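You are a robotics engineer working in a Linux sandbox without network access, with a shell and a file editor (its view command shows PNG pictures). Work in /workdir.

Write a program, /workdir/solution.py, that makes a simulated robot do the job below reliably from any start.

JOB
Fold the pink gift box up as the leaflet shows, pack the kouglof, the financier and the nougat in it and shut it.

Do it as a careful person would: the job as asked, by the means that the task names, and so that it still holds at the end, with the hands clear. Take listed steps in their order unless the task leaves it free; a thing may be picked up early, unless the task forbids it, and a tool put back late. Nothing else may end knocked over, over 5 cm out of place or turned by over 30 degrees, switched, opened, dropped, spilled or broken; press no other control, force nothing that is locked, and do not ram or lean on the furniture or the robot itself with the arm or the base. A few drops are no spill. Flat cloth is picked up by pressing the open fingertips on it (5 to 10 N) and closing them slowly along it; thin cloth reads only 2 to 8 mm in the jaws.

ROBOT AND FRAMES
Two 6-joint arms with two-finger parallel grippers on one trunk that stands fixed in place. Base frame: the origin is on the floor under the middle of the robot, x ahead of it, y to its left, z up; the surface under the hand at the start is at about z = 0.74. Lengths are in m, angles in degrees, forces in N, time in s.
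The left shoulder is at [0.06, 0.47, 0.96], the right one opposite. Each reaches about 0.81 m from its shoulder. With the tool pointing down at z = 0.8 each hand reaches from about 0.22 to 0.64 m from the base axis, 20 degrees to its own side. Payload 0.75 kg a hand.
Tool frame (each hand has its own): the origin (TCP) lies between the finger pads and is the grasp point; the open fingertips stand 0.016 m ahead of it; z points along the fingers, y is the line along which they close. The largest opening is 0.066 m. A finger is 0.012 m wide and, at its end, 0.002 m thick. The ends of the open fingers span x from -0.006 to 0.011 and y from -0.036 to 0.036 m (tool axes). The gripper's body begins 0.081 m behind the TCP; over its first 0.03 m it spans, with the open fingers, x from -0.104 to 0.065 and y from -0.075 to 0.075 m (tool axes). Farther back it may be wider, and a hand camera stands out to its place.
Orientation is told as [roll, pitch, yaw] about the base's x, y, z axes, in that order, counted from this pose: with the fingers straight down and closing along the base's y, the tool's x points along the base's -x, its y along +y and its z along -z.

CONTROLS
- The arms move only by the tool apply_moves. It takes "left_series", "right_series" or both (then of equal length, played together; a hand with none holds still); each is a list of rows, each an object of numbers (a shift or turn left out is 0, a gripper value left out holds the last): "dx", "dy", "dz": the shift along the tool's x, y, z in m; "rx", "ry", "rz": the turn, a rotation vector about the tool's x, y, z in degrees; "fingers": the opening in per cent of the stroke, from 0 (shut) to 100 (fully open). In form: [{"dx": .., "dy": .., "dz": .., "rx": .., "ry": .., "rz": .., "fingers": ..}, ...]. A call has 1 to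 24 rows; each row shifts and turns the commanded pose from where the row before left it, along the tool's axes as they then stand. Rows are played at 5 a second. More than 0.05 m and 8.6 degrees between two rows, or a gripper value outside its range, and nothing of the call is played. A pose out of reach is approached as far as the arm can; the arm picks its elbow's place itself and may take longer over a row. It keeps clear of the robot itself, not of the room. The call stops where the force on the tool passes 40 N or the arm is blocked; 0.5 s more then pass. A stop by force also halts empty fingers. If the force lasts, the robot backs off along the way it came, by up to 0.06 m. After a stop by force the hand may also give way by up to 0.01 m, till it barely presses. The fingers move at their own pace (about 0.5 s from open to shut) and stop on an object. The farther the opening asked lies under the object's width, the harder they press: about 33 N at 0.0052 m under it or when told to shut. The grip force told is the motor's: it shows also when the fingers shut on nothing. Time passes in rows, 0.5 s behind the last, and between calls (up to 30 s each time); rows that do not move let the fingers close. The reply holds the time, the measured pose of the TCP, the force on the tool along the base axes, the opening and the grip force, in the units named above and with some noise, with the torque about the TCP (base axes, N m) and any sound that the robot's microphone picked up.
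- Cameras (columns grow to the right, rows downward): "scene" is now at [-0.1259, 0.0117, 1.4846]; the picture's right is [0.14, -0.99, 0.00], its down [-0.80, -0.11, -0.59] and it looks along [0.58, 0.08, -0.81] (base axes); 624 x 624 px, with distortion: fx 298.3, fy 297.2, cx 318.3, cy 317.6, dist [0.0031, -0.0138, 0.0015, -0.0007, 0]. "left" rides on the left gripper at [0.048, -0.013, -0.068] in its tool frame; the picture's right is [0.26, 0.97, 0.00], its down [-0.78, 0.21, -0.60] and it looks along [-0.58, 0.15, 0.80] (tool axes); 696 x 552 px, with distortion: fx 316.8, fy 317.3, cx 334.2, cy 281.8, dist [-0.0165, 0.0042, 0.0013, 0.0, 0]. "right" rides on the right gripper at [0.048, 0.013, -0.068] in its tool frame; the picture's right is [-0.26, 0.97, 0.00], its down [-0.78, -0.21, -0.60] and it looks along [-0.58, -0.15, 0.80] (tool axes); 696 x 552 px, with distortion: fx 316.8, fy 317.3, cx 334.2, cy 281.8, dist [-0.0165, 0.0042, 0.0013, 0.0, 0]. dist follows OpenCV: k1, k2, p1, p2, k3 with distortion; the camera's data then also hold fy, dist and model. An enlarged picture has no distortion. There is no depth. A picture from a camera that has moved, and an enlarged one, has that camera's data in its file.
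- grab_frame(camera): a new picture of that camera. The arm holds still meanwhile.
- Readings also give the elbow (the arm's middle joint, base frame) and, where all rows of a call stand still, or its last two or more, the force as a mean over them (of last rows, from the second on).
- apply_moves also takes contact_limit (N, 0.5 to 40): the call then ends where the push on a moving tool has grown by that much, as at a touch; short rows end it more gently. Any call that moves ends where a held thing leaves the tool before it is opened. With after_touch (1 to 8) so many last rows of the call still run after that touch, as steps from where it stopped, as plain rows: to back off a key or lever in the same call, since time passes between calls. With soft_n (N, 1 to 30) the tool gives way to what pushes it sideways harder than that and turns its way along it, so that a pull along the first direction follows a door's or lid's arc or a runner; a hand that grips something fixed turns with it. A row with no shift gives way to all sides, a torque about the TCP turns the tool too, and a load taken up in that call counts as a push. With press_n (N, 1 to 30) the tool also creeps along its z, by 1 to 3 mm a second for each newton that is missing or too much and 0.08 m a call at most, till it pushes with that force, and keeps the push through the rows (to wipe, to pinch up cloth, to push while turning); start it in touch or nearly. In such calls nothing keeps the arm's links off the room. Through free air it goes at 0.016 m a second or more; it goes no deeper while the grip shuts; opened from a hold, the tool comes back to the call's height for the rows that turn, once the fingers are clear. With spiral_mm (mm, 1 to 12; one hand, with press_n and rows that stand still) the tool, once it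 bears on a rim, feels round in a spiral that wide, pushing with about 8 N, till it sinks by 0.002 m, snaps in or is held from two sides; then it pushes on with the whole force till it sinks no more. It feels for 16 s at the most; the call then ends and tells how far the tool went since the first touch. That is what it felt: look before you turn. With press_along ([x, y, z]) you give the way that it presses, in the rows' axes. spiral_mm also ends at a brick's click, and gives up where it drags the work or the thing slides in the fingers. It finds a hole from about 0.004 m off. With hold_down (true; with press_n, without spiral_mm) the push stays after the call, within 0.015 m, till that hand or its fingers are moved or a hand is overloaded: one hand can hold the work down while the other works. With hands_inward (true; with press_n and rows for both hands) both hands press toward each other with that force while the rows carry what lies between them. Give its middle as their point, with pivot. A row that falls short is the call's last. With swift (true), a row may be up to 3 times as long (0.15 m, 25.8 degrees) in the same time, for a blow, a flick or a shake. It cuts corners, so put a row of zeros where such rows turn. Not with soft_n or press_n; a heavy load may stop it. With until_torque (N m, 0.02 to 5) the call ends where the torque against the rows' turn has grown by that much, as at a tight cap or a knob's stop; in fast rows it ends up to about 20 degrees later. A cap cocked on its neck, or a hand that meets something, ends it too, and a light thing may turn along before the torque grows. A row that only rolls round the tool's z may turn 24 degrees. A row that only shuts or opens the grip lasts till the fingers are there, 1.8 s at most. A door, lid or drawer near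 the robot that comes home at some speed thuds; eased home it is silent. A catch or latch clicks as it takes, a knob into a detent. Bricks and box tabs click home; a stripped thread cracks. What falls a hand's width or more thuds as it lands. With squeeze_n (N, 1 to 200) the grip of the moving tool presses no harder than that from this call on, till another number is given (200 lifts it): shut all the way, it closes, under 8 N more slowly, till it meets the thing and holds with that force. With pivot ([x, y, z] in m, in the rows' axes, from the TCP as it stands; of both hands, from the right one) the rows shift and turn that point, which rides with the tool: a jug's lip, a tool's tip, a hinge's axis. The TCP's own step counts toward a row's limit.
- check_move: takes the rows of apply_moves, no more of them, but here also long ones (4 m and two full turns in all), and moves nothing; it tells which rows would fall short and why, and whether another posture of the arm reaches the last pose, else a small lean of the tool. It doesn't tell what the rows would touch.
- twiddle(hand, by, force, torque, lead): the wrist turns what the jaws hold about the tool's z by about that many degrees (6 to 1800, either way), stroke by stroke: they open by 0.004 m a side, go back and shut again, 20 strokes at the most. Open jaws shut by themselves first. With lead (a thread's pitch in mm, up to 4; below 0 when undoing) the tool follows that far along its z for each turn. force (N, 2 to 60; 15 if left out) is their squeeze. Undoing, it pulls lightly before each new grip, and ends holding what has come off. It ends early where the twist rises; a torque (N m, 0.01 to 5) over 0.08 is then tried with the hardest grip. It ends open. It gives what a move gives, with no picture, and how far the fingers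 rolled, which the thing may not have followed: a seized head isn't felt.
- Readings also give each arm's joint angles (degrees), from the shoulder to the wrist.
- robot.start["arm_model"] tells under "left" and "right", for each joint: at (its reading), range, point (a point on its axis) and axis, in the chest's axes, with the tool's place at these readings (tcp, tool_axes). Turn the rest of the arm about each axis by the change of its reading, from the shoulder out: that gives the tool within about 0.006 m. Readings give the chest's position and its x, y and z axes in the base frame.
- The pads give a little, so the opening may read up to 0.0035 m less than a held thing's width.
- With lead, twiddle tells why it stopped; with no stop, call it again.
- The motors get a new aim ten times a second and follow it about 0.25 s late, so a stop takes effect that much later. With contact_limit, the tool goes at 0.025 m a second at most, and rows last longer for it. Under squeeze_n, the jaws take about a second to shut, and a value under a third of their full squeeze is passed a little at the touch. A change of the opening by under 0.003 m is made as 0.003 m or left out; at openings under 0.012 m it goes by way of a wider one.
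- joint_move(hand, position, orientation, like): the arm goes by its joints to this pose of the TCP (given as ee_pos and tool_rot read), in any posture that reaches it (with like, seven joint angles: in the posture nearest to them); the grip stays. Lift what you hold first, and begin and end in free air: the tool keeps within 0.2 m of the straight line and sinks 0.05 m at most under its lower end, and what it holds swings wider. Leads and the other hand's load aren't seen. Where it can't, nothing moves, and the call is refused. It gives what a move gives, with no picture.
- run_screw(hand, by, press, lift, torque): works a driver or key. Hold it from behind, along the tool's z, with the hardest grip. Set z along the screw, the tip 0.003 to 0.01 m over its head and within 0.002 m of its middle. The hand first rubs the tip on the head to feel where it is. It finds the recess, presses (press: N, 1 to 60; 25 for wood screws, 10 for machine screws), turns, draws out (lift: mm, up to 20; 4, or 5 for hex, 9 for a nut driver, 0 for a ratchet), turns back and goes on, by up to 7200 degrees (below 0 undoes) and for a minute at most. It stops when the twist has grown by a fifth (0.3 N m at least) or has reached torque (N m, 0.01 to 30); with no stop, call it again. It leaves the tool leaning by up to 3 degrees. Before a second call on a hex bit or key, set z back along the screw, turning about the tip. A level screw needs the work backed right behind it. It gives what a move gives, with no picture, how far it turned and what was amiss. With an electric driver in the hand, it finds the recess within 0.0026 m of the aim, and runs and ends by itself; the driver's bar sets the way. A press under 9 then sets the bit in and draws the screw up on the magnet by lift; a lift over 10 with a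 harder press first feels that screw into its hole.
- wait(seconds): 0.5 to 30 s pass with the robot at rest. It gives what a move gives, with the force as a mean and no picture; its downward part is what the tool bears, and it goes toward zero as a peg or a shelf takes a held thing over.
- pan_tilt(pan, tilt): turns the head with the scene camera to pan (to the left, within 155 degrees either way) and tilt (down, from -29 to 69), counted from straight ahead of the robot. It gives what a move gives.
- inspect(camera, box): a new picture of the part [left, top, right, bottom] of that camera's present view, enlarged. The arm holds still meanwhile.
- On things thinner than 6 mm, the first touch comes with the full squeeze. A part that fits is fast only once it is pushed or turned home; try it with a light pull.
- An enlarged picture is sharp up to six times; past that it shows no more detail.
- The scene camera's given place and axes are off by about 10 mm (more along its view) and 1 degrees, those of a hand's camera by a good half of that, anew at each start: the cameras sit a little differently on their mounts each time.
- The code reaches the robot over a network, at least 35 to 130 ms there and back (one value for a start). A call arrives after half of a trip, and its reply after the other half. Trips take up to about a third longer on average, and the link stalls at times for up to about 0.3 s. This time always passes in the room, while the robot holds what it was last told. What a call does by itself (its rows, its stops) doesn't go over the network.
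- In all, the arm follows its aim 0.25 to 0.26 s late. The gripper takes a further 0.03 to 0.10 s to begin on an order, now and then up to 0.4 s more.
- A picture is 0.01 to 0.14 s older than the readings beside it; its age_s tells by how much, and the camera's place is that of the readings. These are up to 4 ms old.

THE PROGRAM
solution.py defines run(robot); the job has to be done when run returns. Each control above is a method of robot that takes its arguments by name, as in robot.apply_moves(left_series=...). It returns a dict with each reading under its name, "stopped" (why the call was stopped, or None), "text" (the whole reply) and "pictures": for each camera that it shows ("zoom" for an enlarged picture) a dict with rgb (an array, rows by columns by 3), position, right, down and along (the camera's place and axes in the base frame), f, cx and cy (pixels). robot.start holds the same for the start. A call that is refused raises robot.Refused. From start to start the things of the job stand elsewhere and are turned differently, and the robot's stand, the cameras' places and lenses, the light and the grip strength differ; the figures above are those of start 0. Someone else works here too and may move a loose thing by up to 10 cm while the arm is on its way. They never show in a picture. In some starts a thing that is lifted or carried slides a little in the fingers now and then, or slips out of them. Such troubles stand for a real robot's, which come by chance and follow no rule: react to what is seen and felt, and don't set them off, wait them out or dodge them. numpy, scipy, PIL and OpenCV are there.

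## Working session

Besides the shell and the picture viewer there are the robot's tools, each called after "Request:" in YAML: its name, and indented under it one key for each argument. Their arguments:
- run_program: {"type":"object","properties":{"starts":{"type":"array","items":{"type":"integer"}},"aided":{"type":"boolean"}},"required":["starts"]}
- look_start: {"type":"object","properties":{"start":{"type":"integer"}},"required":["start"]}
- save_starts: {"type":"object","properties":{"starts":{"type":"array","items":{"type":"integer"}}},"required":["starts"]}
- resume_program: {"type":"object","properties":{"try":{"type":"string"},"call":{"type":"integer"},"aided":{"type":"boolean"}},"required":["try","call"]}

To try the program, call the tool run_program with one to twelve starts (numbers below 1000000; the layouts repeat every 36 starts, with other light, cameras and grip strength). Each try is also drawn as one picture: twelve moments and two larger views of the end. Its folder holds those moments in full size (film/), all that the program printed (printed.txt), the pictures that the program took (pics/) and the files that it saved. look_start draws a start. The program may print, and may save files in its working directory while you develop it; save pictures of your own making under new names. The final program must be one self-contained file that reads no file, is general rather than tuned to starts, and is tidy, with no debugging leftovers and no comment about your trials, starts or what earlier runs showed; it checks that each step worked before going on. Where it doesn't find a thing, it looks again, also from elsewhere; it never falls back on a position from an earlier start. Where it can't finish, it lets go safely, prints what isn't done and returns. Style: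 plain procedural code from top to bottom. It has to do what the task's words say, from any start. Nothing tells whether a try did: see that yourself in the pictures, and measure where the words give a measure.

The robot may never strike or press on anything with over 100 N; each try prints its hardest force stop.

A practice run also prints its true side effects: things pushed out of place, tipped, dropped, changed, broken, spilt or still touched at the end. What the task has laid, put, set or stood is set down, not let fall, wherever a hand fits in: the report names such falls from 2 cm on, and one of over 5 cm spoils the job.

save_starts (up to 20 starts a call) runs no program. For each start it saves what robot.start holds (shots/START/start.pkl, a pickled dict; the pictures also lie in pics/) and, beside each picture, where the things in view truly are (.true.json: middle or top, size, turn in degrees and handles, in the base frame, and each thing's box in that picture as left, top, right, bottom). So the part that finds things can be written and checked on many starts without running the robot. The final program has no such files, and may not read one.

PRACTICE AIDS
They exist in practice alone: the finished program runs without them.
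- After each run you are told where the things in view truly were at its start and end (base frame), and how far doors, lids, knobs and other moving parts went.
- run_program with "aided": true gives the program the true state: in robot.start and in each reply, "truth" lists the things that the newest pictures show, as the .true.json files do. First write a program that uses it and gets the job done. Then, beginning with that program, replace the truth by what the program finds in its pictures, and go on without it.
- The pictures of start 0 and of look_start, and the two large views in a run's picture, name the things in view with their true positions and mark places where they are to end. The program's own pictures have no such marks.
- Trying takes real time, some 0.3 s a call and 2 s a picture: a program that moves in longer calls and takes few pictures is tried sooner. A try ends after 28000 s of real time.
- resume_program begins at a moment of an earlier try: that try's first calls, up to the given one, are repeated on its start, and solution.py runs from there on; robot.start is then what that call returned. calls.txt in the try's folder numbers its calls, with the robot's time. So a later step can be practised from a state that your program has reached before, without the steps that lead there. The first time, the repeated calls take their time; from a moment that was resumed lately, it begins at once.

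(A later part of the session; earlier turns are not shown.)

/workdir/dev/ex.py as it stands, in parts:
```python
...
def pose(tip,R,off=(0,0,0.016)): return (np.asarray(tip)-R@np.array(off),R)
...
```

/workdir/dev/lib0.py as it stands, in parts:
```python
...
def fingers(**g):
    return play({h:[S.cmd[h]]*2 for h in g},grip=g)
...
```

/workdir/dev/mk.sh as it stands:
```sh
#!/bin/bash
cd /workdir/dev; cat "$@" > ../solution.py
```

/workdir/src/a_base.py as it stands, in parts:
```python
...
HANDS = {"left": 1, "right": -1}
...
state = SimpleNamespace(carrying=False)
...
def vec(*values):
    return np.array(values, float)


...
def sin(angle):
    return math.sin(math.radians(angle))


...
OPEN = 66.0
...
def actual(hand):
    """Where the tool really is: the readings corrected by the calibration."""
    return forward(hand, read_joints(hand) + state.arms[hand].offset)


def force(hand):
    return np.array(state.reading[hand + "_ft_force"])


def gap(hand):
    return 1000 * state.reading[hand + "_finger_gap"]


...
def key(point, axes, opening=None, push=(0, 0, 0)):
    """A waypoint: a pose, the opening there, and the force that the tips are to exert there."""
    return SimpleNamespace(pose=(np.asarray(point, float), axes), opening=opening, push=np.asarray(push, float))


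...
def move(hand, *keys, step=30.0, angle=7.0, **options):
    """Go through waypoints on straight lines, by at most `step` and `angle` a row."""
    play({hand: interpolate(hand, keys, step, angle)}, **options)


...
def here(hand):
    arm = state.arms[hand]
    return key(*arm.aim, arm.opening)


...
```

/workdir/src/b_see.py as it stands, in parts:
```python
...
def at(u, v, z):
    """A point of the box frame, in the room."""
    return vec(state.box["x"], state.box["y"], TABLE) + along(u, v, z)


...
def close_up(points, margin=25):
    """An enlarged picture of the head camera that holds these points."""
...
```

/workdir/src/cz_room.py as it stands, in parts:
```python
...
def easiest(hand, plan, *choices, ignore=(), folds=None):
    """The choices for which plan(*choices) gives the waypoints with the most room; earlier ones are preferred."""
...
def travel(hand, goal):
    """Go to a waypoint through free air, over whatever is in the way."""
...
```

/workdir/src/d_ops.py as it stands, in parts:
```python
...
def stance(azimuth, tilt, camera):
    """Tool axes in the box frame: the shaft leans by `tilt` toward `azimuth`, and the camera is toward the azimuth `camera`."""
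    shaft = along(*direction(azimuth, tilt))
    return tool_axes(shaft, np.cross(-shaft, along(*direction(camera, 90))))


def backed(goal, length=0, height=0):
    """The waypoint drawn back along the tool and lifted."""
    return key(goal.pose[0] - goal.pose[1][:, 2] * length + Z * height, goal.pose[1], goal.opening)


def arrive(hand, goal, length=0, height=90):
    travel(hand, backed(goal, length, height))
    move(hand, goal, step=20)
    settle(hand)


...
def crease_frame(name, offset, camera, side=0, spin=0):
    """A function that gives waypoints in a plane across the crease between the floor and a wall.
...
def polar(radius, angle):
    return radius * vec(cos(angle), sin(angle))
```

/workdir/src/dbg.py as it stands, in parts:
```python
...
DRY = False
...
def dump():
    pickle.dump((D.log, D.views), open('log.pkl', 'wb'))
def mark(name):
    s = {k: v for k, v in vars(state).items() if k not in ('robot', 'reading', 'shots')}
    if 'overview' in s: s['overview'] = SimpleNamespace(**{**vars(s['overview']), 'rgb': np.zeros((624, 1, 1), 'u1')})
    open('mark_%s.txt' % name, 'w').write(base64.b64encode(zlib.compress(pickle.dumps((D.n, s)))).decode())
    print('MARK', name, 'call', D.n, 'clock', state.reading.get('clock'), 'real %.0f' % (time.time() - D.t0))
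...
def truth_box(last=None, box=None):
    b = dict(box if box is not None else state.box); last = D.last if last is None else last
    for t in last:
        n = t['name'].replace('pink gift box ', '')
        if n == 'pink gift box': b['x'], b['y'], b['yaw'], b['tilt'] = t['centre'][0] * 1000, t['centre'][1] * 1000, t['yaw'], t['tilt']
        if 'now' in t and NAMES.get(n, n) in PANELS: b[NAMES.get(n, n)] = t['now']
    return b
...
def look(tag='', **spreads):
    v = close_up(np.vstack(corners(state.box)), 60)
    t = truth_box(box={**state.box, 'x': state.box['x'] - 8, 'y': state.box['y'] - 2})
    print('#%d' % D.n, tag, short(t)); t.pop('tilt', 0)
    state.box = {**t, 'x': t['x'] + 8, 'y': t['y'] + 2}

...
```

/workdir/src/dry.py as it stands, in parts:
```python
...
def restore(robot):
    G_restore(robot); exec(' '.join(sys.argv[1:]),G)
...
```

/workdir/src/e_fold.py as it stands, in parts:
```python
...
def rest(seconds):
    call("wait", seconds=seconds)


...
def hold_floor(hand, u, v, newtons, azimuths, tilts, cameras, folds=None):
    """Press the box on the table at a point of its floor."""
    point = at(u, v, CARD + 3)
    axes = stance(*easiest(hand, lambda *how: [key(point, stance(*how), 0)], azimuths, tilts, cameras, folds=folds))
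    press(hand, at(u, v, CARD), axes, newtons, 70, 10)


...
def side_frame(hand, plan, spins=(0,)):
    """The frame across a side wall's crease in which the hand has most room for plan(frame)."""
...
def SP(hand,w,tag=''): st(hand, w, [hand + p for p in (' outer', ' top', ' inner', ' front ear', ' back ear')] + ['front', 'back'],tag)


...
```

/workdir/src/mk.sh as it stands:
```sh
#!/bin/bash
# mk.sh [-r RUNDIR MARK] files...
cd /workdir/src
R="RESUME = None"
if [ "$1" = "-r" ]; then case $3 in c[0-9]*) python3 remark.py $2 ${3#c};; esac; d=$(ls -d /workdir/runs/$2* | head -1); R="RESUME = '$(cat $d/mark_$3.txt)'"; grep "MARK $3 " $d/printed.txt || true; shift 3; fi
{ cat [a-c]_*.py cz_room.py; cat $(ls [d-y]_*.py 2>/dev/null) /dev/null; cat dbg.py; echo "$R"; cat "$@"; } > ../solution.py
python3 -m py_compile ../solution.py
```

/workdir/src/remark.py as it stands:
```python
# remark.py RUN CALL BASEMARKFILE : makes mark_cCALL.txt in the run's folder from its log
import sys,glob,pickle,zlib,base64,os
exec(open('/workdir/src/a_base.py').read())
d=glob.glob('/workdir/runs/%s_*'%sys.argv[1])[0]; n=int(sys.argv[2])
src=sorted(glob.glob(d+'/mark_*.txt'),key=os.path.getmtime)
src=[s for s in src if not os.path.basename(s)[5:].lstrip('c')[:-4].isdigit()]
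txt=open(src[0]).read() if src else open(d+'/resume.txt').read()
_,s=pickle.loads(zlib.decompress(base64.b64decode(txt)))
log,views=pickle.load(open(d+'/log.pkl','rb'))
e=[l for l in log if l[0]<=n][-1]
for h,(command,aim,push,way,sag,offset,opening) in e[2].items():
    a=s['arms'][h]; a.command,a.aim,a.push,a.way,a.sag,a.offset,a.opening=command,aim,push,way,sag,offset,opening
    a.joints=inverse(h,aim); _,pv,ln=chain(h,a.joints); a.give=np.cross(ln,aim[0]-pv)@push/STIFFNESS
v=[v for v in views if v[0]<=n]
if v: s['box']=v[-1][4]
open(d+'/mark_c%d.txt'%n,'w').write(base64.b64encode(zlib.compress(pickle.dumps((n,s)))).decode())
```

```bash
cd /workdir/src; cat > t15.py <<'EOF'
def square_walls(hand):
    """Press on both ears' edges and draw them together, which pulls the front and back walls upright."""
    out = -HANDS[hand]
    def plan(azimuth, tilt, camera):
        axes = stance(azimuth, tilt, camera)
        return [key(at(out * 106.5, 0, z), axes, opening, -Z * newtons)
                for z, opening, newtons in ((68, 64, 0), (56, 64, 0), (54, 64, 10), (52, 54, 12), (49, 44, 12), (45, 32, 12))]
    keys = plan(*easiest(hand, plan, (0, 180), (0, 8, 16), (0, 180), ignore=[hand + " front ear", hand + " back ear"]))
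    arrive(hand, keys[0], 0, 50)
    w = crease_frame(hand + " outer", 0, 90)
    for k in keys[1:]:
        move(hand, k, k, step=3); SP(hand, w, 'sq')
    move(hand, backed(here(hand), 0, 25), step=10); SP(hand, w, 'off')
    move(hand, backed(here(hand), 0, 50))

def roll2(hand):
    def plan(w):
        def rolled(angle, reach, elevation, push):
            tip = vec(-6.9, 58.1) + polar(reach, angle) + polar(1.5, angle - 90)
            return w(tip, elevation, (2.5 - tip[0]) / sin(elevation), -1, push)
        return [w((70, 52), 48, 28, -1), *[w(polar(76, a), 48, 28, -1, polar(2.5, a + 90)) for a in (45, 60, 75, 90)],
                w((-8, 74), 50, 28, -1, (-4, -3)), w((-15, 68), 52, 28, -1, (-3, -8)), w((-18, 59), 52, 28, -1, (-1, -9)),
                rolled(230, 14, 54, (0, -9)), rolled(245, 20, 66, (0, -8)), rolled(258, 27, 80, (0, -6))]
    w = side_frame(hand, plan)
    keys = plan(w)
    arrive(hand, keys[0], 50, 0)
    move(hand, *keys[1:5], step=6, angle=4); SP(hand, w, 'up')
    for k in keys[5:]:
        move(hand, k, step=3, angle=3); SP(hand, w, 'roll')
    move(hand, w((1.5, 33), 90, 15, 1, (0, -2))); SP(hand,w,'15')
    move(hand, *[w((-3.5, 33), 90, 0, 0, (0, -3))] * 4, squeeze_n=12); SP(hand,w,'shut')
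    for z,f in ((29,12),(24,16)):
        move(hand, w((-3.5, z), 90, 0, 0, (0, -f)), step=2); SP(hand,w,'down')
    move(hand, w((-3.5, 28), 90, 10), w((-3.5, 28), 90, 26), w((-3.5, 75), 90, 26), squeeze_n=200)

def run(robot):
    try:
        restore(robot); hand='right'
        square_walls(hand); look(); mark('sq')
        move(hand, backed(here(hand), 0, 0)); travel(hand, key(at(190,0,150), stance(0,30,-90), 28))
        hold_floor('left',-65,0,22,(-90,180,-135),(8,14,20),(0,180)); look(); mark('held')
        roll2(hand); look(); mark('rolled')
    except Trouble as e: print('TROUBLE',e)
    finally: dump()
EOF
./mk.sh -r 053 s4 t15.py; BOX=1 python3 dry.py
```

```text
MARK s4 call 342 clock 536.9 real 261
   plan r 0 16 180 | other 9
   plan l -90 8 0 | 
   plan r -90 0 0 | 

run:1207 square_walls:1180 r: tips-right front ear -1; tips-right back ear -1;
run:1207 square_walls:1181 r: tips-right front ear 2; tips-right back ear -0;
run:1210 roll2:1195 r: tips-right inner -1; fing-right inner 0; cam-right inner 2;
run:1210 roll2:1197 r: fing-right inner -1; tips-right inner -1; cam-right inner 3; tips-right front ear 5; tips-right back ear 6;
run:1210 roll2:1198 r: tips-right front ear 4; tips-right back ear 6;
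run:1210 roll2:1199 r: tips-right front ear -1; tips-right back ear 7;
run:1210 roll2:1201 r: tips-right front ear -1; tips-right back ear 5;
run:1210 roll2:1202 r: tips-right front ear -1; tips-right back ear 5;
```

Request:
resume_program:
  try: "053_start8"
  call: 342
  aided: true

```text
start 8: the program ran to its end; ended at 595 s after 57 calls; force stops 0; side effects: wj parcel is still touched; wj parcel right inner is still touched; picture: runs/057_start8/film.png
truly, at the start (base frame, m): pink gift box middle [0.377, 0.146, 0.741], turned -91.0 degrees; kouglof middle [0.586, -0.151, 0.755], turned 110.0 degrees; pink gift box inside top [0.381, 0.146, 0.743], turned -91.0 degrees; financier middle [0.51, -0.178, 0.753], turned 110.0 degrees; nougat middle [0.435, -0.205, 0.754], turned 110.0 degrees; pink gift box front wall middle [0.297, 0.148, 0.741], turned to 0.0 degrees (shut 90.0, open 0.0); pink gift box right front ear middle [0.295, 0.021, 0.741], turned to -0.0 degrees (shut 90.0, open 0.0); pink gift box back wall middle [0.458, 0.145, 0.741], turned to -0.0 degrees (shut 90.0, open 0.0); pink gift box left front ear middle [0.3, 0.275, 0.741], turned to -0.0 degrees (shut 90.0, open 0.0); pink gift box right outer wall middle [0.374, 0.009, 0.741], turned to -0.0 degrees (shut 90.0, open 0.0); pink gift box right inner wall middle [0.373, -0.055, 0.741], turned to 0.0 degrees (shut 90.0, open 0.0); pink gift box left outer wall middle [0.38, 0.284, 0.741], turned to -0.0 degrees (shut 90.0, open 0.0); pink gift box right wall top middle [0.374, -0.023, 0.741], turned to -0.0 degrees (shut 90.0, open 0.0); pink gift box right back ear middle [0.454, 0.018, 0.741], turned to 0.0 degrees (shut 90.0, open 0.0); pink gift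 box left wall top middle [0.38, 0.316, 0.741], turned to -0.0 degrees (shut 90.0, open 0.0); pink gift box left back ear middle [0.458, 0.272, 0.741], turned to 0.0 degrees (shut 90.0, open 0.0)
truly, at the end (base frame, m): pink gift box middle [0.35, 0.127, 0.741], turned -101.0 degrees; kouglof middle [0.586, -0.151, 0.755], turned 110.0 degrees; pink gift box inside top [0.354, 0.126, 0.743], turned -101.0 degrees; financier middle [0.51, -0.178, 0.753], turned 110.0 degrees; nougat middle [0.435, -0.205, 0.754], turned 110.0 degrees; pink gift box right inner wall middle [0.328, 0.013, 0.804], turned to 80.3 degrees (shut 90.0, open 0.0); pink gift box right wall top middle [0.323, -0.013, 0.793], turned to 27.7 degrees (shut 90.0, open 0.0); pink gift box right front ear middle [0.301, 0.029, 0.77], turned to 89.4 degrees (shut 90.0, open 0.0); pink gift box right outer wall middle [0.327, 0.004, 0.765], turned to 55.1 degrees (shut 90.0, open 0.0); pink gift box left outer wall middle [0.375, 0.262, 0.742], turned to 0.0 degrees (shut 90.0, open 0.0); pink gift box left front ear middle [0.317, 0.262, 0.769], turned to -13.5 degrees (shut 90.0, open 0.0); pink gift box front wall middle [0.298, 0.136, 0.77], turned to 88.7 degrees (shut 90.0, open 0.0); pink gift box right lid wing middle [0.41, -0.005, 0.841], turned to -1.1 degrees (shut 90.0, open 0.0); pink gift box back wall middle [0.403, 0.117, 0.771], turned to 85.3 degrees (shut 90.0, open 0.0); pink gift box left wall top middle [0.381, 0.294, 0.742], turned to -0.2 degrees (shut 90.0, open 0.0); pink gift box left inner wall middle [0.387, 0.323, 0.751], turned to 19.8 degrees (shut 90.0, open 0.0)
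truly, parts that move: pink gift box front wall turns from 90 (shut) to 0 (open) degrees: 0 at the start, 0 to 92.7 on the way, 88.7 at the end; pink gift box right front ear turns from 90 (shut) to 0 (open) degrees: -0 at the start, -0 to 91.2 on the way, 89.4 at the end; pink gift box back wall turns from 90 (shut) to 0 (open) degrees: -0 at the start, -0 to 89.6 on the way, 85.3 at the end; pink gift box left front ear turns from 90 (shut) to 0 (open) degrees: -0 at the start, -13.5 to -0 on the way, -13.5 at the end; pink gift box right outer wall turns from 90 (shut) to 0 (open) degrees: -0 at the start, -0 to 90.5 on the way, 55.1 at the end; pink gift box right inner wall turns from 90 (shut) to 0 (open) degrees: 0 at the start, 0 to 139.2 on the way, 80.3 at the end; pink gift box left outer wall turns from 90 (shut) to 0 (open) degrees: -0 at the start, -0 to -0 on the way, 0 at the end; pink gift box right wall top turns from 90 (shut) to 0 (open) degrees: -0 at the start, -0 to 58.1 on the way, 27.7 at the end
   plan r 0 16 180 | other 9
 sq tip -2.9 57.4 F 0.7 1.6 g 65.9/0N a [35.9, 1.2, 37.7, 91.2, 83.3, 79.0, 74.9] (350 127 -101)
 sq tip -2.7 56.7 F 0.1 13.2 g 65.2/0N a [35.9, 1.2, 37.7, 90.8, 83.6, 78.8, 76.9] (350 127 -101)
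 sq tip -1.5 54.3 F 0.4 16.6 g 52.8/0N a [35.9, 1.2, 37.7, 88.6, 83.1, 85.9, 81.1] (350 127 -101)
 sq tip -0.9 51.8 F 3.4 16.1 g 42.8/0N a [35.5, 1.2, 37.7, 86.3, 81.8, 91.4, 86.2] (350 127 -101)
 sq tip -0.3 48.4 F 2.8 18.7 g 32.1/0N a [29.4, 1.2, 37.7, 87.6, 82.4, 92.7, 89.6] (350 127 -101)
 off tip -1.2 65.9 F -0.7 -1.8 g 32.3/0N a [29.5, 1.2, 37.7, 86.8, 82.1, 88.8, 86.4] (350 127 -101)
#361  (350 127 -101.0) front 89, back 86, lid -26, flap 14, lfe -14, lbe -21, li 20, rfe 87, rbe 82, ro 30, ri 38
MARK sq call 361 clock 554.7 real 27
#370  (350 127 -101.0) front 89, back 86, lid -26, flap 14, lfe -14, lbe -21, li 20, rfe 87, rbe 82, ro 30, ri 38
MARK held call 370 clock 567.2 real 40
   plan r -90 0 0 | box 5
 up tip 21.2 61.5 F 4.2 1.7 g 28.1/0N a [79.6, 3.5, 45.3, 88.4, 87.6, 88.6, 84.2] (350 127 -101)
 roll tip 14.2 59.5 F 4.0 2.2 g 28.4/0N a [83.1, 5.1, 53.5, 88.8, 88.2, 88.6, 84.2] (350 127 -101)
 roll tip 10.5 49.4 F 3.5 3.0 g 28.7/1N a [82.4, 11.5, 84.6, 88.8, 88.1, 88.6, 84.2] (350 127 -101)
 roll tip 9.8 37.9 F 3.5 5.9 g 28.8/2N a [83.0, 11.3, 115.9, 88.8, 88.2, 88.6, 84.2] (350 127 -101)
 roll tip 4.4 34.1 F 0.0 5.3 g 24.5/3N a [88.7, 11.1, 132.3, 89.3, 89.2, 88.6, 85.1] (350 127 -101)
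 roll tip 4.5 32.6 F 0.7 5.4 g 22.4/3N a [90.4, 12.6, 139.1, 90.0, 89.8, 88.6, 85.2] (350 127 -101)
 roll tip 0.7 33.8 F 2.0 7.4 g 17.5/4N a [90.4, 19.9, 136.2, 90.0, 89.9, 88.6, 85.3] (350 127 -101)
 15 tip 1.0 35.7 F 3.2 1.4 g 15.8/5N a [90.4, 28.1, 132.7, 90.0, 89.9, 88.6, 85.3] (350 127 -101)
 shut tip 0.9 35.0 F -11.2 0.3 g 14.8/11N a [90.5, 30.7, 132.0, 90.1, 89.9, 88.6, 85.3] (350 127 -101)
 down tip 1.0 31.1 F -2.7 12.4 g 10.5/10N a [90.5, 50.1, 124.6, 90.0, 90.0, 88.7, 85.4] (350 127 -101)
 down tip 1.5 25.1 F -6.2 13.2 g 9.2/10N a [90.5, 58.1, 121.3, 89.9, 89.9, 88.7, 85.4] (350 127 -101)
#399  (350 127 -101.0) front 89, back 85, lid -26, flap 14, lfe -14, lbe -21, li 20, rfe 89, rbe 84, ro 55, rt 28, ri 80
MARK rolled call 399 clock 594.4 real 107
```

```bash
cd /workdir/src; tail -12 ../runs/057_start8/calls.txt | cut -c1-150; cat > t16.py <<'EOF'
def run(robot):
    try:
        restore(robot); hand='right'
        w=crease_frame('right outer',-4,-90)
        move(hand, *[w((-3.5, 24), 90, 0, 0, (0, -12))] * 4, squeeze_n=30); SP(hand,w,'30N')
        for z,f in ((21,20),(18,26),(15,30),(10,30)):
            move(hand, w((-3.5, z), 90, 0, 0, (0, -f)), step=2); SP(hand,w,'down')
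        move(hand, w((-3.5, 18), 90, 0)); SP(hand,w,'eased')
        move(hand, w((-3.5, 18), 90, 14), w((-3.5, 18), 90, 26), w((-3.5, 75), 90, 26), squeeze_n=200); look(); mark('rolled')
    except Trouble as e: print('TROUBLE',e)
    finally: dump()
EOF
```

```text
388 586.0 s apply_moves
389 586.1 s inspect
390 587.7 s apply_moves
391 587.8 s inspect
392 589.2 s apply_moves
393 589.4 s inspect
394 590.9 s apply_moves
395 591.0 s inspect
396 592.2 s apply_moves
397 592.4 s inspect
398 594.4 s apply_moves
399 594.5 s inspect
```

```bash
cd /workdir/src; ./mk.sh -r 057 c397 t16.py
```

```text
(no output)
```

Request:
resume_program:
  try: "057_start8"
  call: 397
  aided: true

```text
start 8: the program ran to its end; ended at 603 s after 14 calls; force stops 0; side effects: wj parcel is still touched; picture: runs/058_start8/film.png
truly, at the start (base frame, m): pink gift box middle [0.377, 0.146, 0.741], turned -91.0 degrees; kouglof middle [0.586, -0.151, 0.755], turned 110.0 degrees; pink gift box inside top [0.381, 0.146, 0.743], turned -91.0 degrees; financier middle [0.51, -0.178, 0.753], turned 110.0 degrees; nougat middle [0.435, -0.205, 0.754], turned 110.0 degrees; pink gift box front wall middle [0.297, 0.148, 0.741], turned to 0.0 degrees (shut 90.0, open 0.0); pink gift box right front ear middle [0.295, 0.021, 0.741], turned to -0.0 degrees (shut 90.0, open 0.0); pink gift box back wall middle [0.458, 0.145, 0.741], turned to -0.0 degrees (shut 90.0, open 0.0); pink gift box left front ear middle [0.3, 0.275, 0.741], turned to -0.0 degrees (shut 90.0, open 0.0); pink gift box right outer wall middle [0.374, 0.009, 0.741], turned to -0.0 degrees (shut 90.0, open 0.0); pink gift box right inner wall middle [0.373, -0.055, 0.741], turned to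 0.0 degrees (shut 90.0, open 0.0); pink gift box left outer wall middle [0.38, 0.284, 0.741], turned to -0.0 degrees (shut 90.0, open 0.0); pink gift box right wall top middle [0.374, -0.023, 0.741], turned to -0.0 degrees (shut 90.0, open 0.0); pink gift box right back ear middle [0.454, 0.018, 0.741], turned to 0.0 degrees (shut 90.0, open 0.0); pink gift box left wall top middle [0.38, 0.316, 0.741], turned to -0.0 degrees (shut 90.0, open 0.0); pink gift box left back ear middle [0.458, 0.272, 0.741], turned to 0.0 degrees (shut 90.0, open 0.0)
truly, at the end (base frame, m): pink gift box middle [0.35, 0.127, 0.741], turned -101.0 degrees; kouglof middle [0.586, -0.151, 0.755], turned 110.0 degrees; pink gift box inside top [0.354, 0.126, 0.743], turned -101.0 degrees; financier middle [0.51, -0.178, 0.753], turned 110.0 degrees; nougat middle [0.435, -0.205, 0.754], turned 110.0 degrees; pink gift box right inner wall middle [0.328, 0.012, 0.802], turned to 78.3 degrees (shut 90.0, open 0.0); pink gift box right wall top middle [0.323, -0.015, 0.791], turned to 32.9 degrees (shut 90.0, open 0.0); pink gift box right front ear middle [0.301, 0.029, 0.77], turned to 89.3 degrees (shut 90.0, open 0.0); pink gift box right outer wall middle [0.326, 0.003, 0.765], turned to 52.4 degrees (shut 90.0, open 0.0); pink gift box left outer wall middle [0.375, 0.262, 0.742], turned to 0.0 degrees (shut 90.0, open 0.0); pink gift box left front ear middle [0.317, 0.262, 0.769], turned to -13.5 degrees (shut 90.0, open 0.0); pink gift box front wall middle [0.298, 0.136, 0.77], turned to 88.7 degrees (shut 90.0, open 0.0); pink gift box right lid wing middle [0.41, -0.005, 0.841], turned to -1.1 degrees (shut 90.0, open 0.0); pink gift box back wall middle [0.403, 0.117, 0.771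], turned to 85.1 degrees (shut 90.0, open 0.0); pink gift box left wall top middle [0.381, 0.294, 0.742], turned to -0.2 degrees (shut 90.0, open 0.0); pink gift box left inner wall middle [0.387, 0.323, 0.751], turned to 19.8 degrees (shut 90.0, open 0.0)
truly, parts that move: pink gift box front wall turns from 90 (shut) to 0 (open) degrees: 0 at the start, 0 to 92.7 on the way, 88.7 at the end; pink gift box right front ear turns from 90 (shut) to 0 (open) degrees: -0 at the start, -0 to 91.2 on the way, 89.3 at the end; pink gift box back wall turns from 90 (shut) to 0 (open) degrees: -0 at the start, -0 to 89.6 on the way, 85.1 at the end; pink gift box left front ear turns from 90 (shut) to 0 (open) degrees: -0 at the start, -13.5 to -0 on the way, -13.5 at the end; pink gift box right outer wall turns from 90 (shut) to 0 (open) degrees: -0 at the start, -0 to 90.5 on the way, 52.4 at the end; pink gift box right inner wall turns from 90 (shut) to 0 (open) degrees: 0 at the start, 0 to 139.2 on the way, 78.3 at the end; pink gift box left outer wall turns from 90 (shut) to 0 (open) degrees: -0 at the start, -0 to -0 on the way, 0 at the end; pink gift box right wall top turns from 90 (shut) to 0 (open) degrees: -0 at the start, -0 to 62.5 on the way, 32.9 at the end
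 30N tip 0.9 23.6 F -1.9 6.2 g 8.1/26N a [90.4, 59.3, 120.2, 89.9, 89.9, 88.7, 85.4] (350 127 -101)
 down tip 1.1 23.7 F -2.6 20.0 g 8.1/26N a [90.4, 59.6, 120.0, 89.9, 89.9, 88.7, 85.4] (350 127 -101)
 down tip 1.3 23.8 F -2.2 30.6 g 8.3/26N a [90.4, 60.2, 119.4, 89.9, 89.9, 88.7, 85.4] (350 127 -101)
 down tip 0.9 23.7 F 1.0 33.5 g 8.3/26N a [90.4, 61.0, 118.6, 89.9, 89.9, 88.7, 85.4] (350 127 -101)
 down tip 1.2 22.7 F 5.6 34.7 g 8.4/26N a [90.4, 62.0, 117.7, 89.8, 89.8, 88.7, 85.4] (350 127 -101)
 eased tip 0.6 21.9 F 0.4 -2.1 g 8.3/26N a [90.3, 62.5, 117.2, 89.8, 89.8, 88.7, 85.3] (350 127 -101)
#411  (350 127 -101.0) front 89, back 85, lid -26, flap 14, lfe -14, lbe -21, li 20, rfe 89, rbe 84, ro 52, rt 33, ri 78
MARK rolled call 411 clock 602.5 real 117
```

```bash
cd /workdir/src; cat > t16.py <<'EOF'
def roll2(hand):
    def plan(w):
        def bent(top, newtons):
            tip = vec(0, 58.1) + polar(14, 108 + top)
            return w(tip, 50, (4 - tip[0]) / sin(50) + max(0, 40 - top) / 4, -1, polar(newtons, min(205 + top, 262)))
        def rolled(angle, reach, elevation, push):
            tip = vec(-6.9, 58.1) + polar(reach, angle) + polar(1.5, angle - 90)
            return w(tip, elevation, (2 - tip[0]) / sin(elevation), -1, push)
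        return [w((70, 40), 46, 22, -1), *[w(polar(71, a), 46, 22, -1, polar(2.5, a + 90)) for a in (38, 55, 75, 93)],
                *[bent(*x) for x in ((5, 6), (20, 10), (40, 11), (60, 12), (80, 12), (92, 12))],
                rolled(228, 16, 56, (0, -8)), rolled(245, 22, 68, (0, -6)), rolled(258, 28, 82, (0, -5))]
    w = side_frame(hand, plan)
    keys = plan(w)
    arrive(hand, keys[0], 50, 0)
    move(hand, *keys[1:5], step=6, angle=4); SP(hand, w, 'up')
    for k in keys[5:]:
        move(hand, k, k, step=3, angle=3); SP(hand, w, 'roll')
    move(hand, w((1.5, 33), 90, 13, 1, (0, -2))); SP(hand,w,'13')
    move(hand, *[w((-3.5, 33), 90, 0, 0, (0, -3))] * 4, squeeze_n=10); SP(hand,w,'shut')
    for z,f in ((29,10),(24,12)):
        move(hand, w((-3.5, z), 90, 0, 0, (0, -f)), step=2); SP(hand,w,'down')
    move(hand, w((-3.5, 28), 90, 14), w((-3.5, 28), 90, 26), w((-3.5, 75), 90, 26), squeeze_n=200)

def SP(hand,w,tag=''):
    o=w((0,0),90,0).pose[0]; out=w((1,0),90,0).pose[0]-o
    p,R=actual(hand); t=p-R[:,1]*np.sign(R[:,1]@out)*gap(hand)/2
    close_up([o],40); b=truth_box()
    print(' %s in %.1f %.1f F %.0f %.0f g %.1f/%.0fN'%(tag,(t-o)@out,t[2]-o[2],force(hand)@out,force(hand)[2],gap(hand),state.reading[hand+'_finger_force']),*['%.0f'%b[hand+p] for p in (' outer',' top',' inner',' front ear',' back ear')],'|%.0f %.0f (%.0f %.0f %.0f)'%(b['front'],b['back'],b['x'],b['y'],b['yaw']))

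def run(robot):
    try:
        restore(robot); hand='right'
        roll2(hand); look(); mark('rolled')
    except Trouble as e: print('TROUBLE',e)
    finally: dump()
EOF
./mk.sh -r 057 held t16.py; BOX=1 python3 dry.py
```

```text
MARK held call 370 clock 567.2 real 40
   plan r -90 8 0 | q5 4Traceback (most recent call last):
  File "/workdir/src/dry.py", line 33, in <module>
    G['run'](R)
    ~~~~~~~~^^^
  File "<string>", line 1201, in run
  File "<string>", line 1183, in roll2
  File "<string>", line 1196, in SP
KeyError: 'right_finger_force'
```

Request:
resume_program:
  try: "057_start8"
  call: 370
  aided: true

```text
start 8: the program ran to its end; ended at 599 s after 34 calls; force stops 0; side effects: wj parcel is still touched; wj parcel right inner is still touched; picture: runs/059_start8/film.png
truly, at the start (base frame, m): pink gift box middle [0.377, 0.146, 0.741], turned -91.0 degrees; kouglof middle [0.586, -0.151, 0.755], turned 110.0 degrees; pink gift box inside top [0.381, 0.146, 0.743], turned -91.0 degrees; financier middle [0.51, -0.178, 0.753], turned 110.0 degrees; nougat middle [0.435, -0.205, 0.754], turned 110.0 degrees; pink gift box front wall middle [0.297, 0.148, 0.741], turned to 0.0 degrees (shut 90.0, open 0.0); pink gift box right front ear middle [0.295, 0.021, 0.741], turned to -0.0 degrees (shut 90.0, open 0.0); pink gift box back wall middle [0.458, 0.145, 0.741], turned to -0.0 degrees (shut 90.0, open 0.0); pink gift box left front ear middle [0.3, 0.275, 0.741], turned to -0.0 degrees (shut 90.0, open 0.0); pink gift box right outer wall middle [0.374, 0.009, 0.741], turned to -0.0 degrees (shut 90.0, open 0.0); pink gift box right inner wall middle [0.373, -0.055, 0.741], turned to 0.0 degrees (shut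 90.0, open 0.0); pink gift box left outer wall middle [0.38, 0.284, 0.741], turned to -0.0 degrees (shut 90.0, open 0.0); pink gift box right wall top middle [0.374, -0.023, 0.741], turned to -0.0 degrees (shut 90.0, open 0.0); pink gift box right back ear middle [0.454, 0.018, 0.741], turned to 0.0 degrees (shut 90.0, open 0.0); pink gift box left wall top middle [0.38, 0.316, 0.741], turned to -0.0 degrees (shut 90.0, open 0.0); pink gift box left back ear middle [0.458, 0.272, 0.741], turned to 0.0 degrees (shut 90.0, open 0.0)
truly, at the end (base frame, m): pink gift box middle [0.35, 0.126, 0.741], turned -101.0 degrees; kouglof middle [0.586, -0.151, 0.755], turned 110.0 degrees; pink gift box inside top [0.353, 0.126, 0.743], turned -101.0 degrees; financier middle [0.51, -0.178, 0.753], turned 110.0 degrees; nougat middle [0.435, -0.205, 0.754], turned 110.0 degrees; pink gift box right inner wall middle [0.328, 0.014, 0.804], turned to 83.2 degrees (shut 90.0, open 0.0); pink gift box right wall top middle [0.323, -0.012, 0.793], turned to 24.5 degrees (shut 90.0, open 0.0); pink gift box right front ear middle [0.301, 0.029, 0.77], turned to 89.4 degrees (shut 90.0, open 0.0); pink gift box right outer wall middle [0.326, 0.004, 0.766], turned to 56.6 degrees (shut 90.0, open 0.0); pink gift box left outer wall middle [0.375, 0.261, 0.742], turned to 0.0 degrees (shut 90.0, open 0.0); pink gift box left front ear middle [0.317, 0.262, 0.769], turned to -13.5 degrees (shut 90.0, open 0.0); pink gift box front wall middle [0.298, 0.136, 0.77], turned to 88.7 degrees (shut 90.0, open 0.0); pink gift box right lid wing middle [0.408, -0.005, 0.843], turned to -1.1 degrees (shut 90.0, open 0.0); pink gift box back wall middle [0.402, 0.116, 0.771], turned to 85.4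 degrees (shut 90.0, open 0.0); pink gift box left wall top middle [0.381, 0.293, 0.742], turned to -0.2 degrees (shut 90.0, open 0.0); pink gift box left inner wall middle [0.387, 0.322, 0.751], turned to 19.8 degrees (shut 90.0, open 0.0)
truly, parts that move: pink gift box front wall turns from 90 (shut) to 0 (open) degrees: 0 at the start, 0 to 92.7 on the way, 88.7 at the end; pink gift box right front ear turns from 90 (shut) to 0 (open) degrees: -0 at the start, -0 to 91.2 on the way, 89.4 at the end; pink gift box back wall turns from 90 (shut) to 0 (open) degrees: -0 at the start, -0 to 89.6 on the way, 85.4 at the end; pink gift box left front ear turns from 90 (shut) to 0 (open) degrees: -0 at the start, -13.5 to -0 on the way, -13.5 at the end; pink gift box right outer wall turns from 90 (shut) to 0 (open) degrees: -0 at the start, -0 to 90.5 on the way, 56.6 at the end; pink gift box right inner wall turns from 90 (shut) to 0 (open) degrees: 0 at the start, 0 to 139.5 on the way, 83.2 at the end; pink gift box left outer wall turns from 90 (shut) to 0 (open) degrees: -0 at the start, -0 to -0 on the way, 0 at the end; pink gift box right wall top turns from 90 (shut) to 0 (open) degrees: -0 at the start, -0 to 50.1 on the way, 24.5 at the end
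   plan r -90 8 0 | q5 4
 up in -4.4 72.2 F 3 1 g 22.3/0N 89 2 40 89 89 |89 84 (350 127 -101)
 roll in -7.1 71.7 F 3 2 g 22.3/0N 90 3 42 90 90 |89 84 (350 127 -101)
 roll in -10.1 68.9 F 4 5 g 22.7/1N 90 7 57 90 90 |89 84 (350 127 -101)
 roll in -11.8 62.9 F 2 6 g 20.4/2N 90 12 84 90 90 |89 84 (350 127 -101)
 roll in -10.2 53.6 F -1 7 g 24.4/2N 86 12 121 90 89 |89 84 (350 127 -101)
 roll in -11.3 52.3 F -1 10 g 25.1/4N 87 12 127 90 89 |89 85 (350 127 -101)
 roll in -11.9 50.7 F -3 10 g 23.8/5N 88 12 130 90 89 |89 85 (350 127 -101)
 roll in -16.7 42.1 F 1 6 g 24.9/2N 90 10 138 90 89 |89 85 (350 127 -101)
 roll in -17.9 36.3 F 0 4 g 22.7/2N 90 11 140 90 90 |89 85 (350 127 -101)
 roll in -13.5 31.6 F 1 11 g 14.0/17N 90 34 131 90 90 |89 85 (350 127 -101)
 13 in -13.3 29.4 F 0 1 g 14.8/10N 90 34 131 90 90 |89 85 (350 126 -101)
 shut in -12.4 29.3 F -12 -0 g 14.1/8N 90 37 129 90 90 |89 85 (350 126 -101)
 down in -10.7 28.8 F -1 9 g 12.7/10N 90 42 128 90 90 |89 85 (350 126 -101)
 down in -9.5 25.5 F -3 12 g 11.3/9N 90 50 124 90 90 |89 85 (350 126 -101)
#404  (350 126 -101.0) front 89, back 85, lid -26, flap 14, lfe -14, lbe -21, li 20, rfe 89, rbe 84, ro 57, rt 24, ri 83
MARK rolled call 404 clock 598.5 real 106
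```

```bash
cd /workdir/src; python3 - <<'EOF'
s=open('e_fold.py').read()
i=s.index('def SP(hand')
s=s[:i]+'''def square_walls(hand):
    """Press on both ears' edges and draw them together, which pulls the front and back walls upright."""
    def plan(azimuth, tilt, camera):
        axes = stance(azimuth, tilt, camera)
        return [key(at(-HANDS[hand] * 106.5, 0, z), axes, opening, -Z * newtons) for z, opening, newtons in
                ((68, 64, 0), (56, 64, 0), (54, 64, 10), (52, 54, 12), (49, 44, 12), (45, 32, 12), (42, 24, 12))]

    keys = plan(*easiest(hand, plan, (0, 180), (0, 8, 16), (0, 180), ignore=[hand + " front ear", hand + " back ear"]))
    arrive(hand, keys[0], 0, 50)
    move(hand, *[k for k in keys[1:] for _ in range(2)], step=3)
    rest(3)
    move(hand, backed(here(hand), 0, 25), backed(here(hand), 0, 75), step=15)
    state.box.update(front=89, back=87)


def crease_top(hand):
    """Stand a side wall up, and fold its narrow top down with the ends of the shut fingers."""
    def plan(w):
        def pressed(top, elevation, newtons, heading):
            return w(vec(0, 58.1) + polar(6.9, 90 + top) + polar(1.6, elevation), elevation, 0, 0, polar(newtons, heading))

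        return [w((76, 30), 46, 0),
                *[w(polar(70.5, a) - polar(6.25, 136), 46, 0, 0, polar(2.5, a + 90)) for a in (34, 55, 75, 92)],
                *[pressed(*how) for how in ((0, 46, 10, 220), (15, 46, 22, 222), (35, 55, 25, 232), (60, 72, 25, 250),
                                            (88, 88, 26, 262))]]

    w = side_frame(hand, plan, (90, -90, 60, -60))
    keys = plan(w)
    arrive(hand, keys[0], 50, 0)
    move(hand, *keys[1:5], step=6); SP(hand,w,'up')
    for k in keys[5:]:
        move(hand, k, k, step=3, angle=3); SP(hand,w,'top')
    rest(6); SP(hand,w,'held')
    move(hand, w((-5, 62), 88, 0), w((10, 100), 80, 0), step=10)
    state.box.update({hand + " outer": 55, hand + " top": 50, hand + " inner": 38})


def roll_over(hand):
    """Roll a side wall's inner half over the ears and squeeze it home."""
    def plan(w):
        def rolled(angle, elevation):
            tip = vec(-6, 59) + polar(26, angle) + polar(1.5, angle - 90)
            return w(tip, elevation, (1 - tip[0]) / sin(elevation), -1, polar(3, angle + 90) - (4, 0))

        return [w((30, 100), 55, 42, -1), w((14, 84), 55, 42, -1), w((-8, 72), 55, 42, -1, (-3, 0)),
                *[rolled(*pair) for pair in ((195, 57), (215, 66), (235, 78), (255, 88))]]

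    w = side_frame(hand, plan)
    keys = plan(w)
    arrive(hand, keys[0], 50, 0)
    for k in keys[1:]:
        move(hand, k, step=5, angle=4); SP(hand,w,'roll')
    move(hand, w((1.5, 33), 90, 12, 1, (0, -1))); SP(hand,w,'12')
    move(hand, *[w((-3.5, 33), 90, 0, 0, (0, -1))] * 4, squeeze_n=12); SP(hand,w,'shut')
    move(hand, w((-3.5, 27), 90, 0, 0, (0, -12)), step=2); SP(hand,w,'down')
    move(hand, w((-3.5, 28), 90, 14), w((-3.5, 28), 90, 26), w((-3.5, 75), 90, 26), squeeze_n=200)
    state.box.update({hand + part: 90 for part in (" outer", " top", " inner")})
'''
open('e_fold.py','w').write(s)
d=open('dbg.py').read()
d+='''
def SP(hand,w,tag=''):
    if DRY: return
    o=w((0,0),90,0).pose[0]; out=w((1,0),90,0).pose[0]-o
    p,R=actual(hand); t=p-R[:,1]*np.sign(R[:,1]@out)*gap(hand)/2
    close_up([o],40); b=truth_box()
    print(' %s in %.1f %.1f F %.0f %.0f g %.1f/%.0fN'%(tag,(t-o)@out,t[2]-o[2],force(hand)@out,force(hand)[2],gap(hand),state.reading[hand+'_finger_force']),*['%.0f'%b[hand+p] for p in (' outer',' top',' inner',' front ear',' back ear')],'|%.0f %.0f (%.0f %.0f %.0f)'%(b['front'],b['back'],b['x'],b['y'],b['yaw']))
'''
open('dbg.py','w').write(d)
EOF
cat > t16.py <<'EOF'
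def run(robot):
    try:
        restore(robot); hand='right'
        crease_top(hand); look(); mark('top')
        roll_over(hand); look(); mark('rolled')
    except Trouble as e: print('TROUBLE',e)
    finally: dump()
EOF
./mk.sh -r 057 held t16.py; BOX=1 python3 dry.py
```

```text
MARK held call 370 clock 567.2 real 40
   plan r 90 0 90 | 
   plan r -90 24 0 | 

run:1190 crease_top:1076 r: tips-right inner -1; fing-right inner 1; tips-right top 5; cam-right inner -1;
run:1190 crease_top:1078 r: cam-right inner -1;
run:1191 roll_over:1098 r: tips-right inner -1; tips-right outer 0; tips-right top -1; fing-right inner -1; tips-right front ear 0;
run:1191 roll_over:1099 r: fing-right inner -1; tips-right front ear 0; tips-right inner -1;
run:1191 roll_over:1100 r: fing-right inner -1; tips-right front ear -1; tips-right inner -1;
run:1191 roll_over:1101 r: fing-right inner -1; tips-right front ear -1; tips-right inner -1; tips-front 7;
run:1191 roll_over:1102 r: fing-right inner -1; tips-front 7; tips-right front ear -1; tips-right inner -1; tips-right outer 5; tips-right top 5;
```

Request:
resume_program:
  try: "057_start8"
  call: 370
  aided: true

```text
start 8: the program ran to its end; ended at 618 s after 39 calls; force stops 1, the hardest at 42 N; side effects: wj parcel is still touched; wj parcel right inner is still touched; picture: runs/060_start8/film.png
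truly, at the start (base frame, m): pink gift box middle [0.377, 0.146, 0.741], turned -91.0 degrees; kouglof middle [0.586, -0.151, 0.755], turned 110.0 degrees; pink gift box inside top [0.381, 0.146, 0.743], turned -91.0 degrees; financier middle [0.51, -0.178, 0.753], turned 110.0 degrees; nougat middle [0.435, -0.205, 0.754], turned 110.0 degrees; pink gift box front wall middle [0.297, 0.148, 0.741], turned to 0.0 degrees (shut 90.0, open 0.0); pink gift box right front ear middle [0.295, 0.021, 0.741], turned to -0.0 degrees (shut 90.0, open 0.0); pink gift box back wall middle [0.458, 0.145, 0.741], turned to -0.0 degrees (shut 90.0, open 0.0); pink gift box left front ear middle [0.3, 0.275, 0.741], turned to -0.0 degrees (shut 90.0, open 0.0); pink gift box right outer wall middle [0.374, 0.009, 0.741], turned to -0.0 degrees (shut 90.0, open 0.0); pink gift box right inner wall middle [0.373, -0.055, 0.741], turned to 0.0 degrees (shut 90.0, open 0.0); pink gift box left outer wall middle [0.38, 0.284, 0.741], turned to -0.0 degrees (shut 90.0, open 0.0); pink gift box right wall top middle [0.374, -0.023, 0.741], turned to -0.0 degrees (shut 90.0, open 0.0); pink gift box right back ear middle [0.454, 0.018, 0.741], turned to 0.0 degrees (shut 90.0, open 0.0); pink gift box left wall top middle [0.38, 0.316, 0.741], turned to -0.0 degrees (shut 90.0, open 0.0); pink gift box left back ear middle [0.458, 0.272, 0.741], turned to 0.0 degrees (shut 90.0, open 0.0)
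truly, at the end (base frame, m): pink gift box middle [0.35, 0.127, 0.741], turned -101.0 degrees; kouglof middle [0.586, -0.151, 0.755], turned 110.0 degrees; pink gift box inside top [0.354, 0.126, 0.743], turned -101.0 degrees; nougat middle [0.435, -0.205, 0.754], turned 110.0 degrees; pink gift box right wall top middle [0.331, 0.025, 0.8], turned to 86.4 degrees (shut 90.0, open 0.0); pink gift box right inner wall middle [0.336, 0.055, 0.791], turned to 20.3 degrees (shut 90.0, open 0.0); pink gift box right outer wall middle [0.33, 0.021, 0.771], turned to 90.9 degrees (shut 90.0, open 0.0); pink gift box right front ear middle [0.301, 0.038, 0.77], turned to 111.1 degrees (shut 90.0, open 0.0); pink gift box right back ear middle [0.36, 0.024, 0.769], turned to 103.3 degrees (shut 90.0, open 0.0); pink gift box left outer wall middle [0.375, 0.262, 0.742], turned to 0.0 degrees (shut 90.0, open 0.0); pink gift box left front ear middle [0.317, 0.262, 0.769], turned to -13.5 degrees (shut 90.0, open 0.0); pink gift box right lid wing middle [0.398, -0.002, 0.845], turned to -1.1 degrees (shut 90.0, open 0.0); pink gift box front wall middle [0.298, 0.137, 0.77], turned to 87.9 degrees (shut 90.0, open 0.0); pink gift box left back ear middle [0.431, 0.24, 0.769], turned to -20.9 degrees (shut 90.0, open 0.0); pink gift box back wall middle [0.4, 0.118, 0.771], turned to 91.0 degrees (shut 90.0, open 0.0); pink gift box left wall top middle [0.381, 0.294, 0.742], turned to -0.2 degrees (shut 90.0, open 0.0)
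truly, parts that move: pink gift box front wall turns from 90 (shut) to 0 (open) degrees: 0 at the start, 0 to 88.8 on the way, 87.9 at the end; pink gift box right front ear turns from 90 (shut) to 0 (open) degrees: -0 at the start, -0 to 114 on the way, 111.1 at the end; pink gift box back wall turns from 90 (shut) to 0 (open) degrees: -0 at the start, -0 to 91.3 on the way, 91 at the end; pink gift box left front ear turns from 90 (shut) to 0 (open) degrees: -0 at the start, -13.5 to -0 on the way, -13.5 at the end; pink gift box right outer wall turns from 90 (shut) to 0 (open) degrees: -0 at the start, -0 to 91.3 on the way, 90.9 at the end; pink gift box right inner wall turns from 90 (shut) to 0 (open) degrees: 0 at the start, 0 to 41.9 on the way, 20.3 at the end; pink gift box left outer wall turns from 90 (shut) to 0 (open) degrees: -0 at the start, -0 to -0 on the way, 0 at the end; pink gift box right wall top turns from 90 (shut) to 0 (open) degrees: -0 at the start, -0 to 91.9 on the way, 86.4 at the end
 up in 1.8 67.1 F 5 2 g 0.0/19N 88 2 38 89 89 |89 84 (350 127 -101)
 top in -0.5 65.6 F 3 4 g 0.0/19N 90 3 41 90 90 |89 84 (350 127 -101)
 top in -3.0 65.1 F 11 10 g 0.0/19N 91 12 42 106 97 |88 84 (350 127 -101)
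 top in -4.1 64.3 F 13 17 g 0.0/19N 91 22 42 112 99 |88 84 (350 127 -101)
 top in -7.8 60.7 F 4 17 g 0.0/19N 90 71 39 93 91 |88 84 (350 127 -101)
 top in -7.9 58.5 F 4 22 g 0.0/19N 90 89 39 91 90 |88 84 (350 127 -101)
 held in -8.2 58.4 F 3 23 g 0.0/19N 90 90 39 91 90 |88 84 (350 127 -101)
#389  (350 127 -101.0) front 88, back 84, lid -26, flap 14, lfe -14, lbe -21, li 20, rfe 91, rbe 84, ro 51, rt 53, ri 39
MARK top call 389 clock 596.6 real 51
 roll in 13.8 84.2 F 4 1 g 42.0/0N 51 53 39 91 84 |88 84 (350 127 -101)
 roll in -13.8 81.7 F 5 7 g 41.9/0N 62 77 35 91 86 |88 84 (350 127 -101)
 roll in -41.2 80.6 F 16 23 g 37.2/0N 91 91 9 114 132 |88 91 (350 127 -101)
 roll in -39.5 73.0 F 11 20 g 31.4/0N 91 91 8 114 132 |88 91 (350 127 -101)
 roll in -34.5 64.5 F 7 19 g 23.7/0N 91 92 8 114 131 |88 91 (350 127 -101)
 roll in -26.8 59.1 F 5 18 g 15.5/0N 91 92 8 114 131 |88 91 (350 127 -101)
 12 in -22.7 58.3 F 3 18 g 11.3/0N 91 92 8 113 130 |88 91 (350 127 -101)
 shut in -11.9 57.4 F 5 18 g 0.0/3N 91 92 8 113 130 |88 91 (350 127 -101)
TROUBLE a move was stopped: stopped in row 3 (right hand): the force on the tool passed its limit at 42 N (the readings are from after the stop); the commanded pose is now the measured one
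```

```bash
cd /workdir/src; python3 - <<'EOF'
s=open('e_fold.py').read()
s=s.replace('''        return [w((30, 100), 55, 42, -1), w((14, 84), 55, 42, -1), w((-8, 72), 55, 42, -1, (-3, 0)),
                *[rolled(*pair) for pair in ((195, 57), (215, 66), (235, 78), (255, 88))]]
''','''        return [w((62, 30), 42, OPEN, 1), *[w(polar(48, a), 42, OPEN, 1, polar(2.5, a + 90)) for a in (48, 68)],
                w((1, 46), 46, 60, 1, (-4, 0)), *[rolled(*pair) for pair in ((180, 55), (200, 60), (220, 68), (240, 79), (256, 88))]]
''')
open('e_fold.py','w').write(s)
EOF
cat > t16.py <<'EOF'
def run(robot):
    try:
        restore(robot); hand='right'
        roll_over(hand); look(); mark('rolled')
    except Trouble as e: print('TROUBLE',e)
    finally: dump()
EOF
./mk.sh -r 060 top t16.py; python3 dry.py
```

```text
MARK top call 389 clock 596.6 real 51
   plan r -90 0 0 | box 8
```

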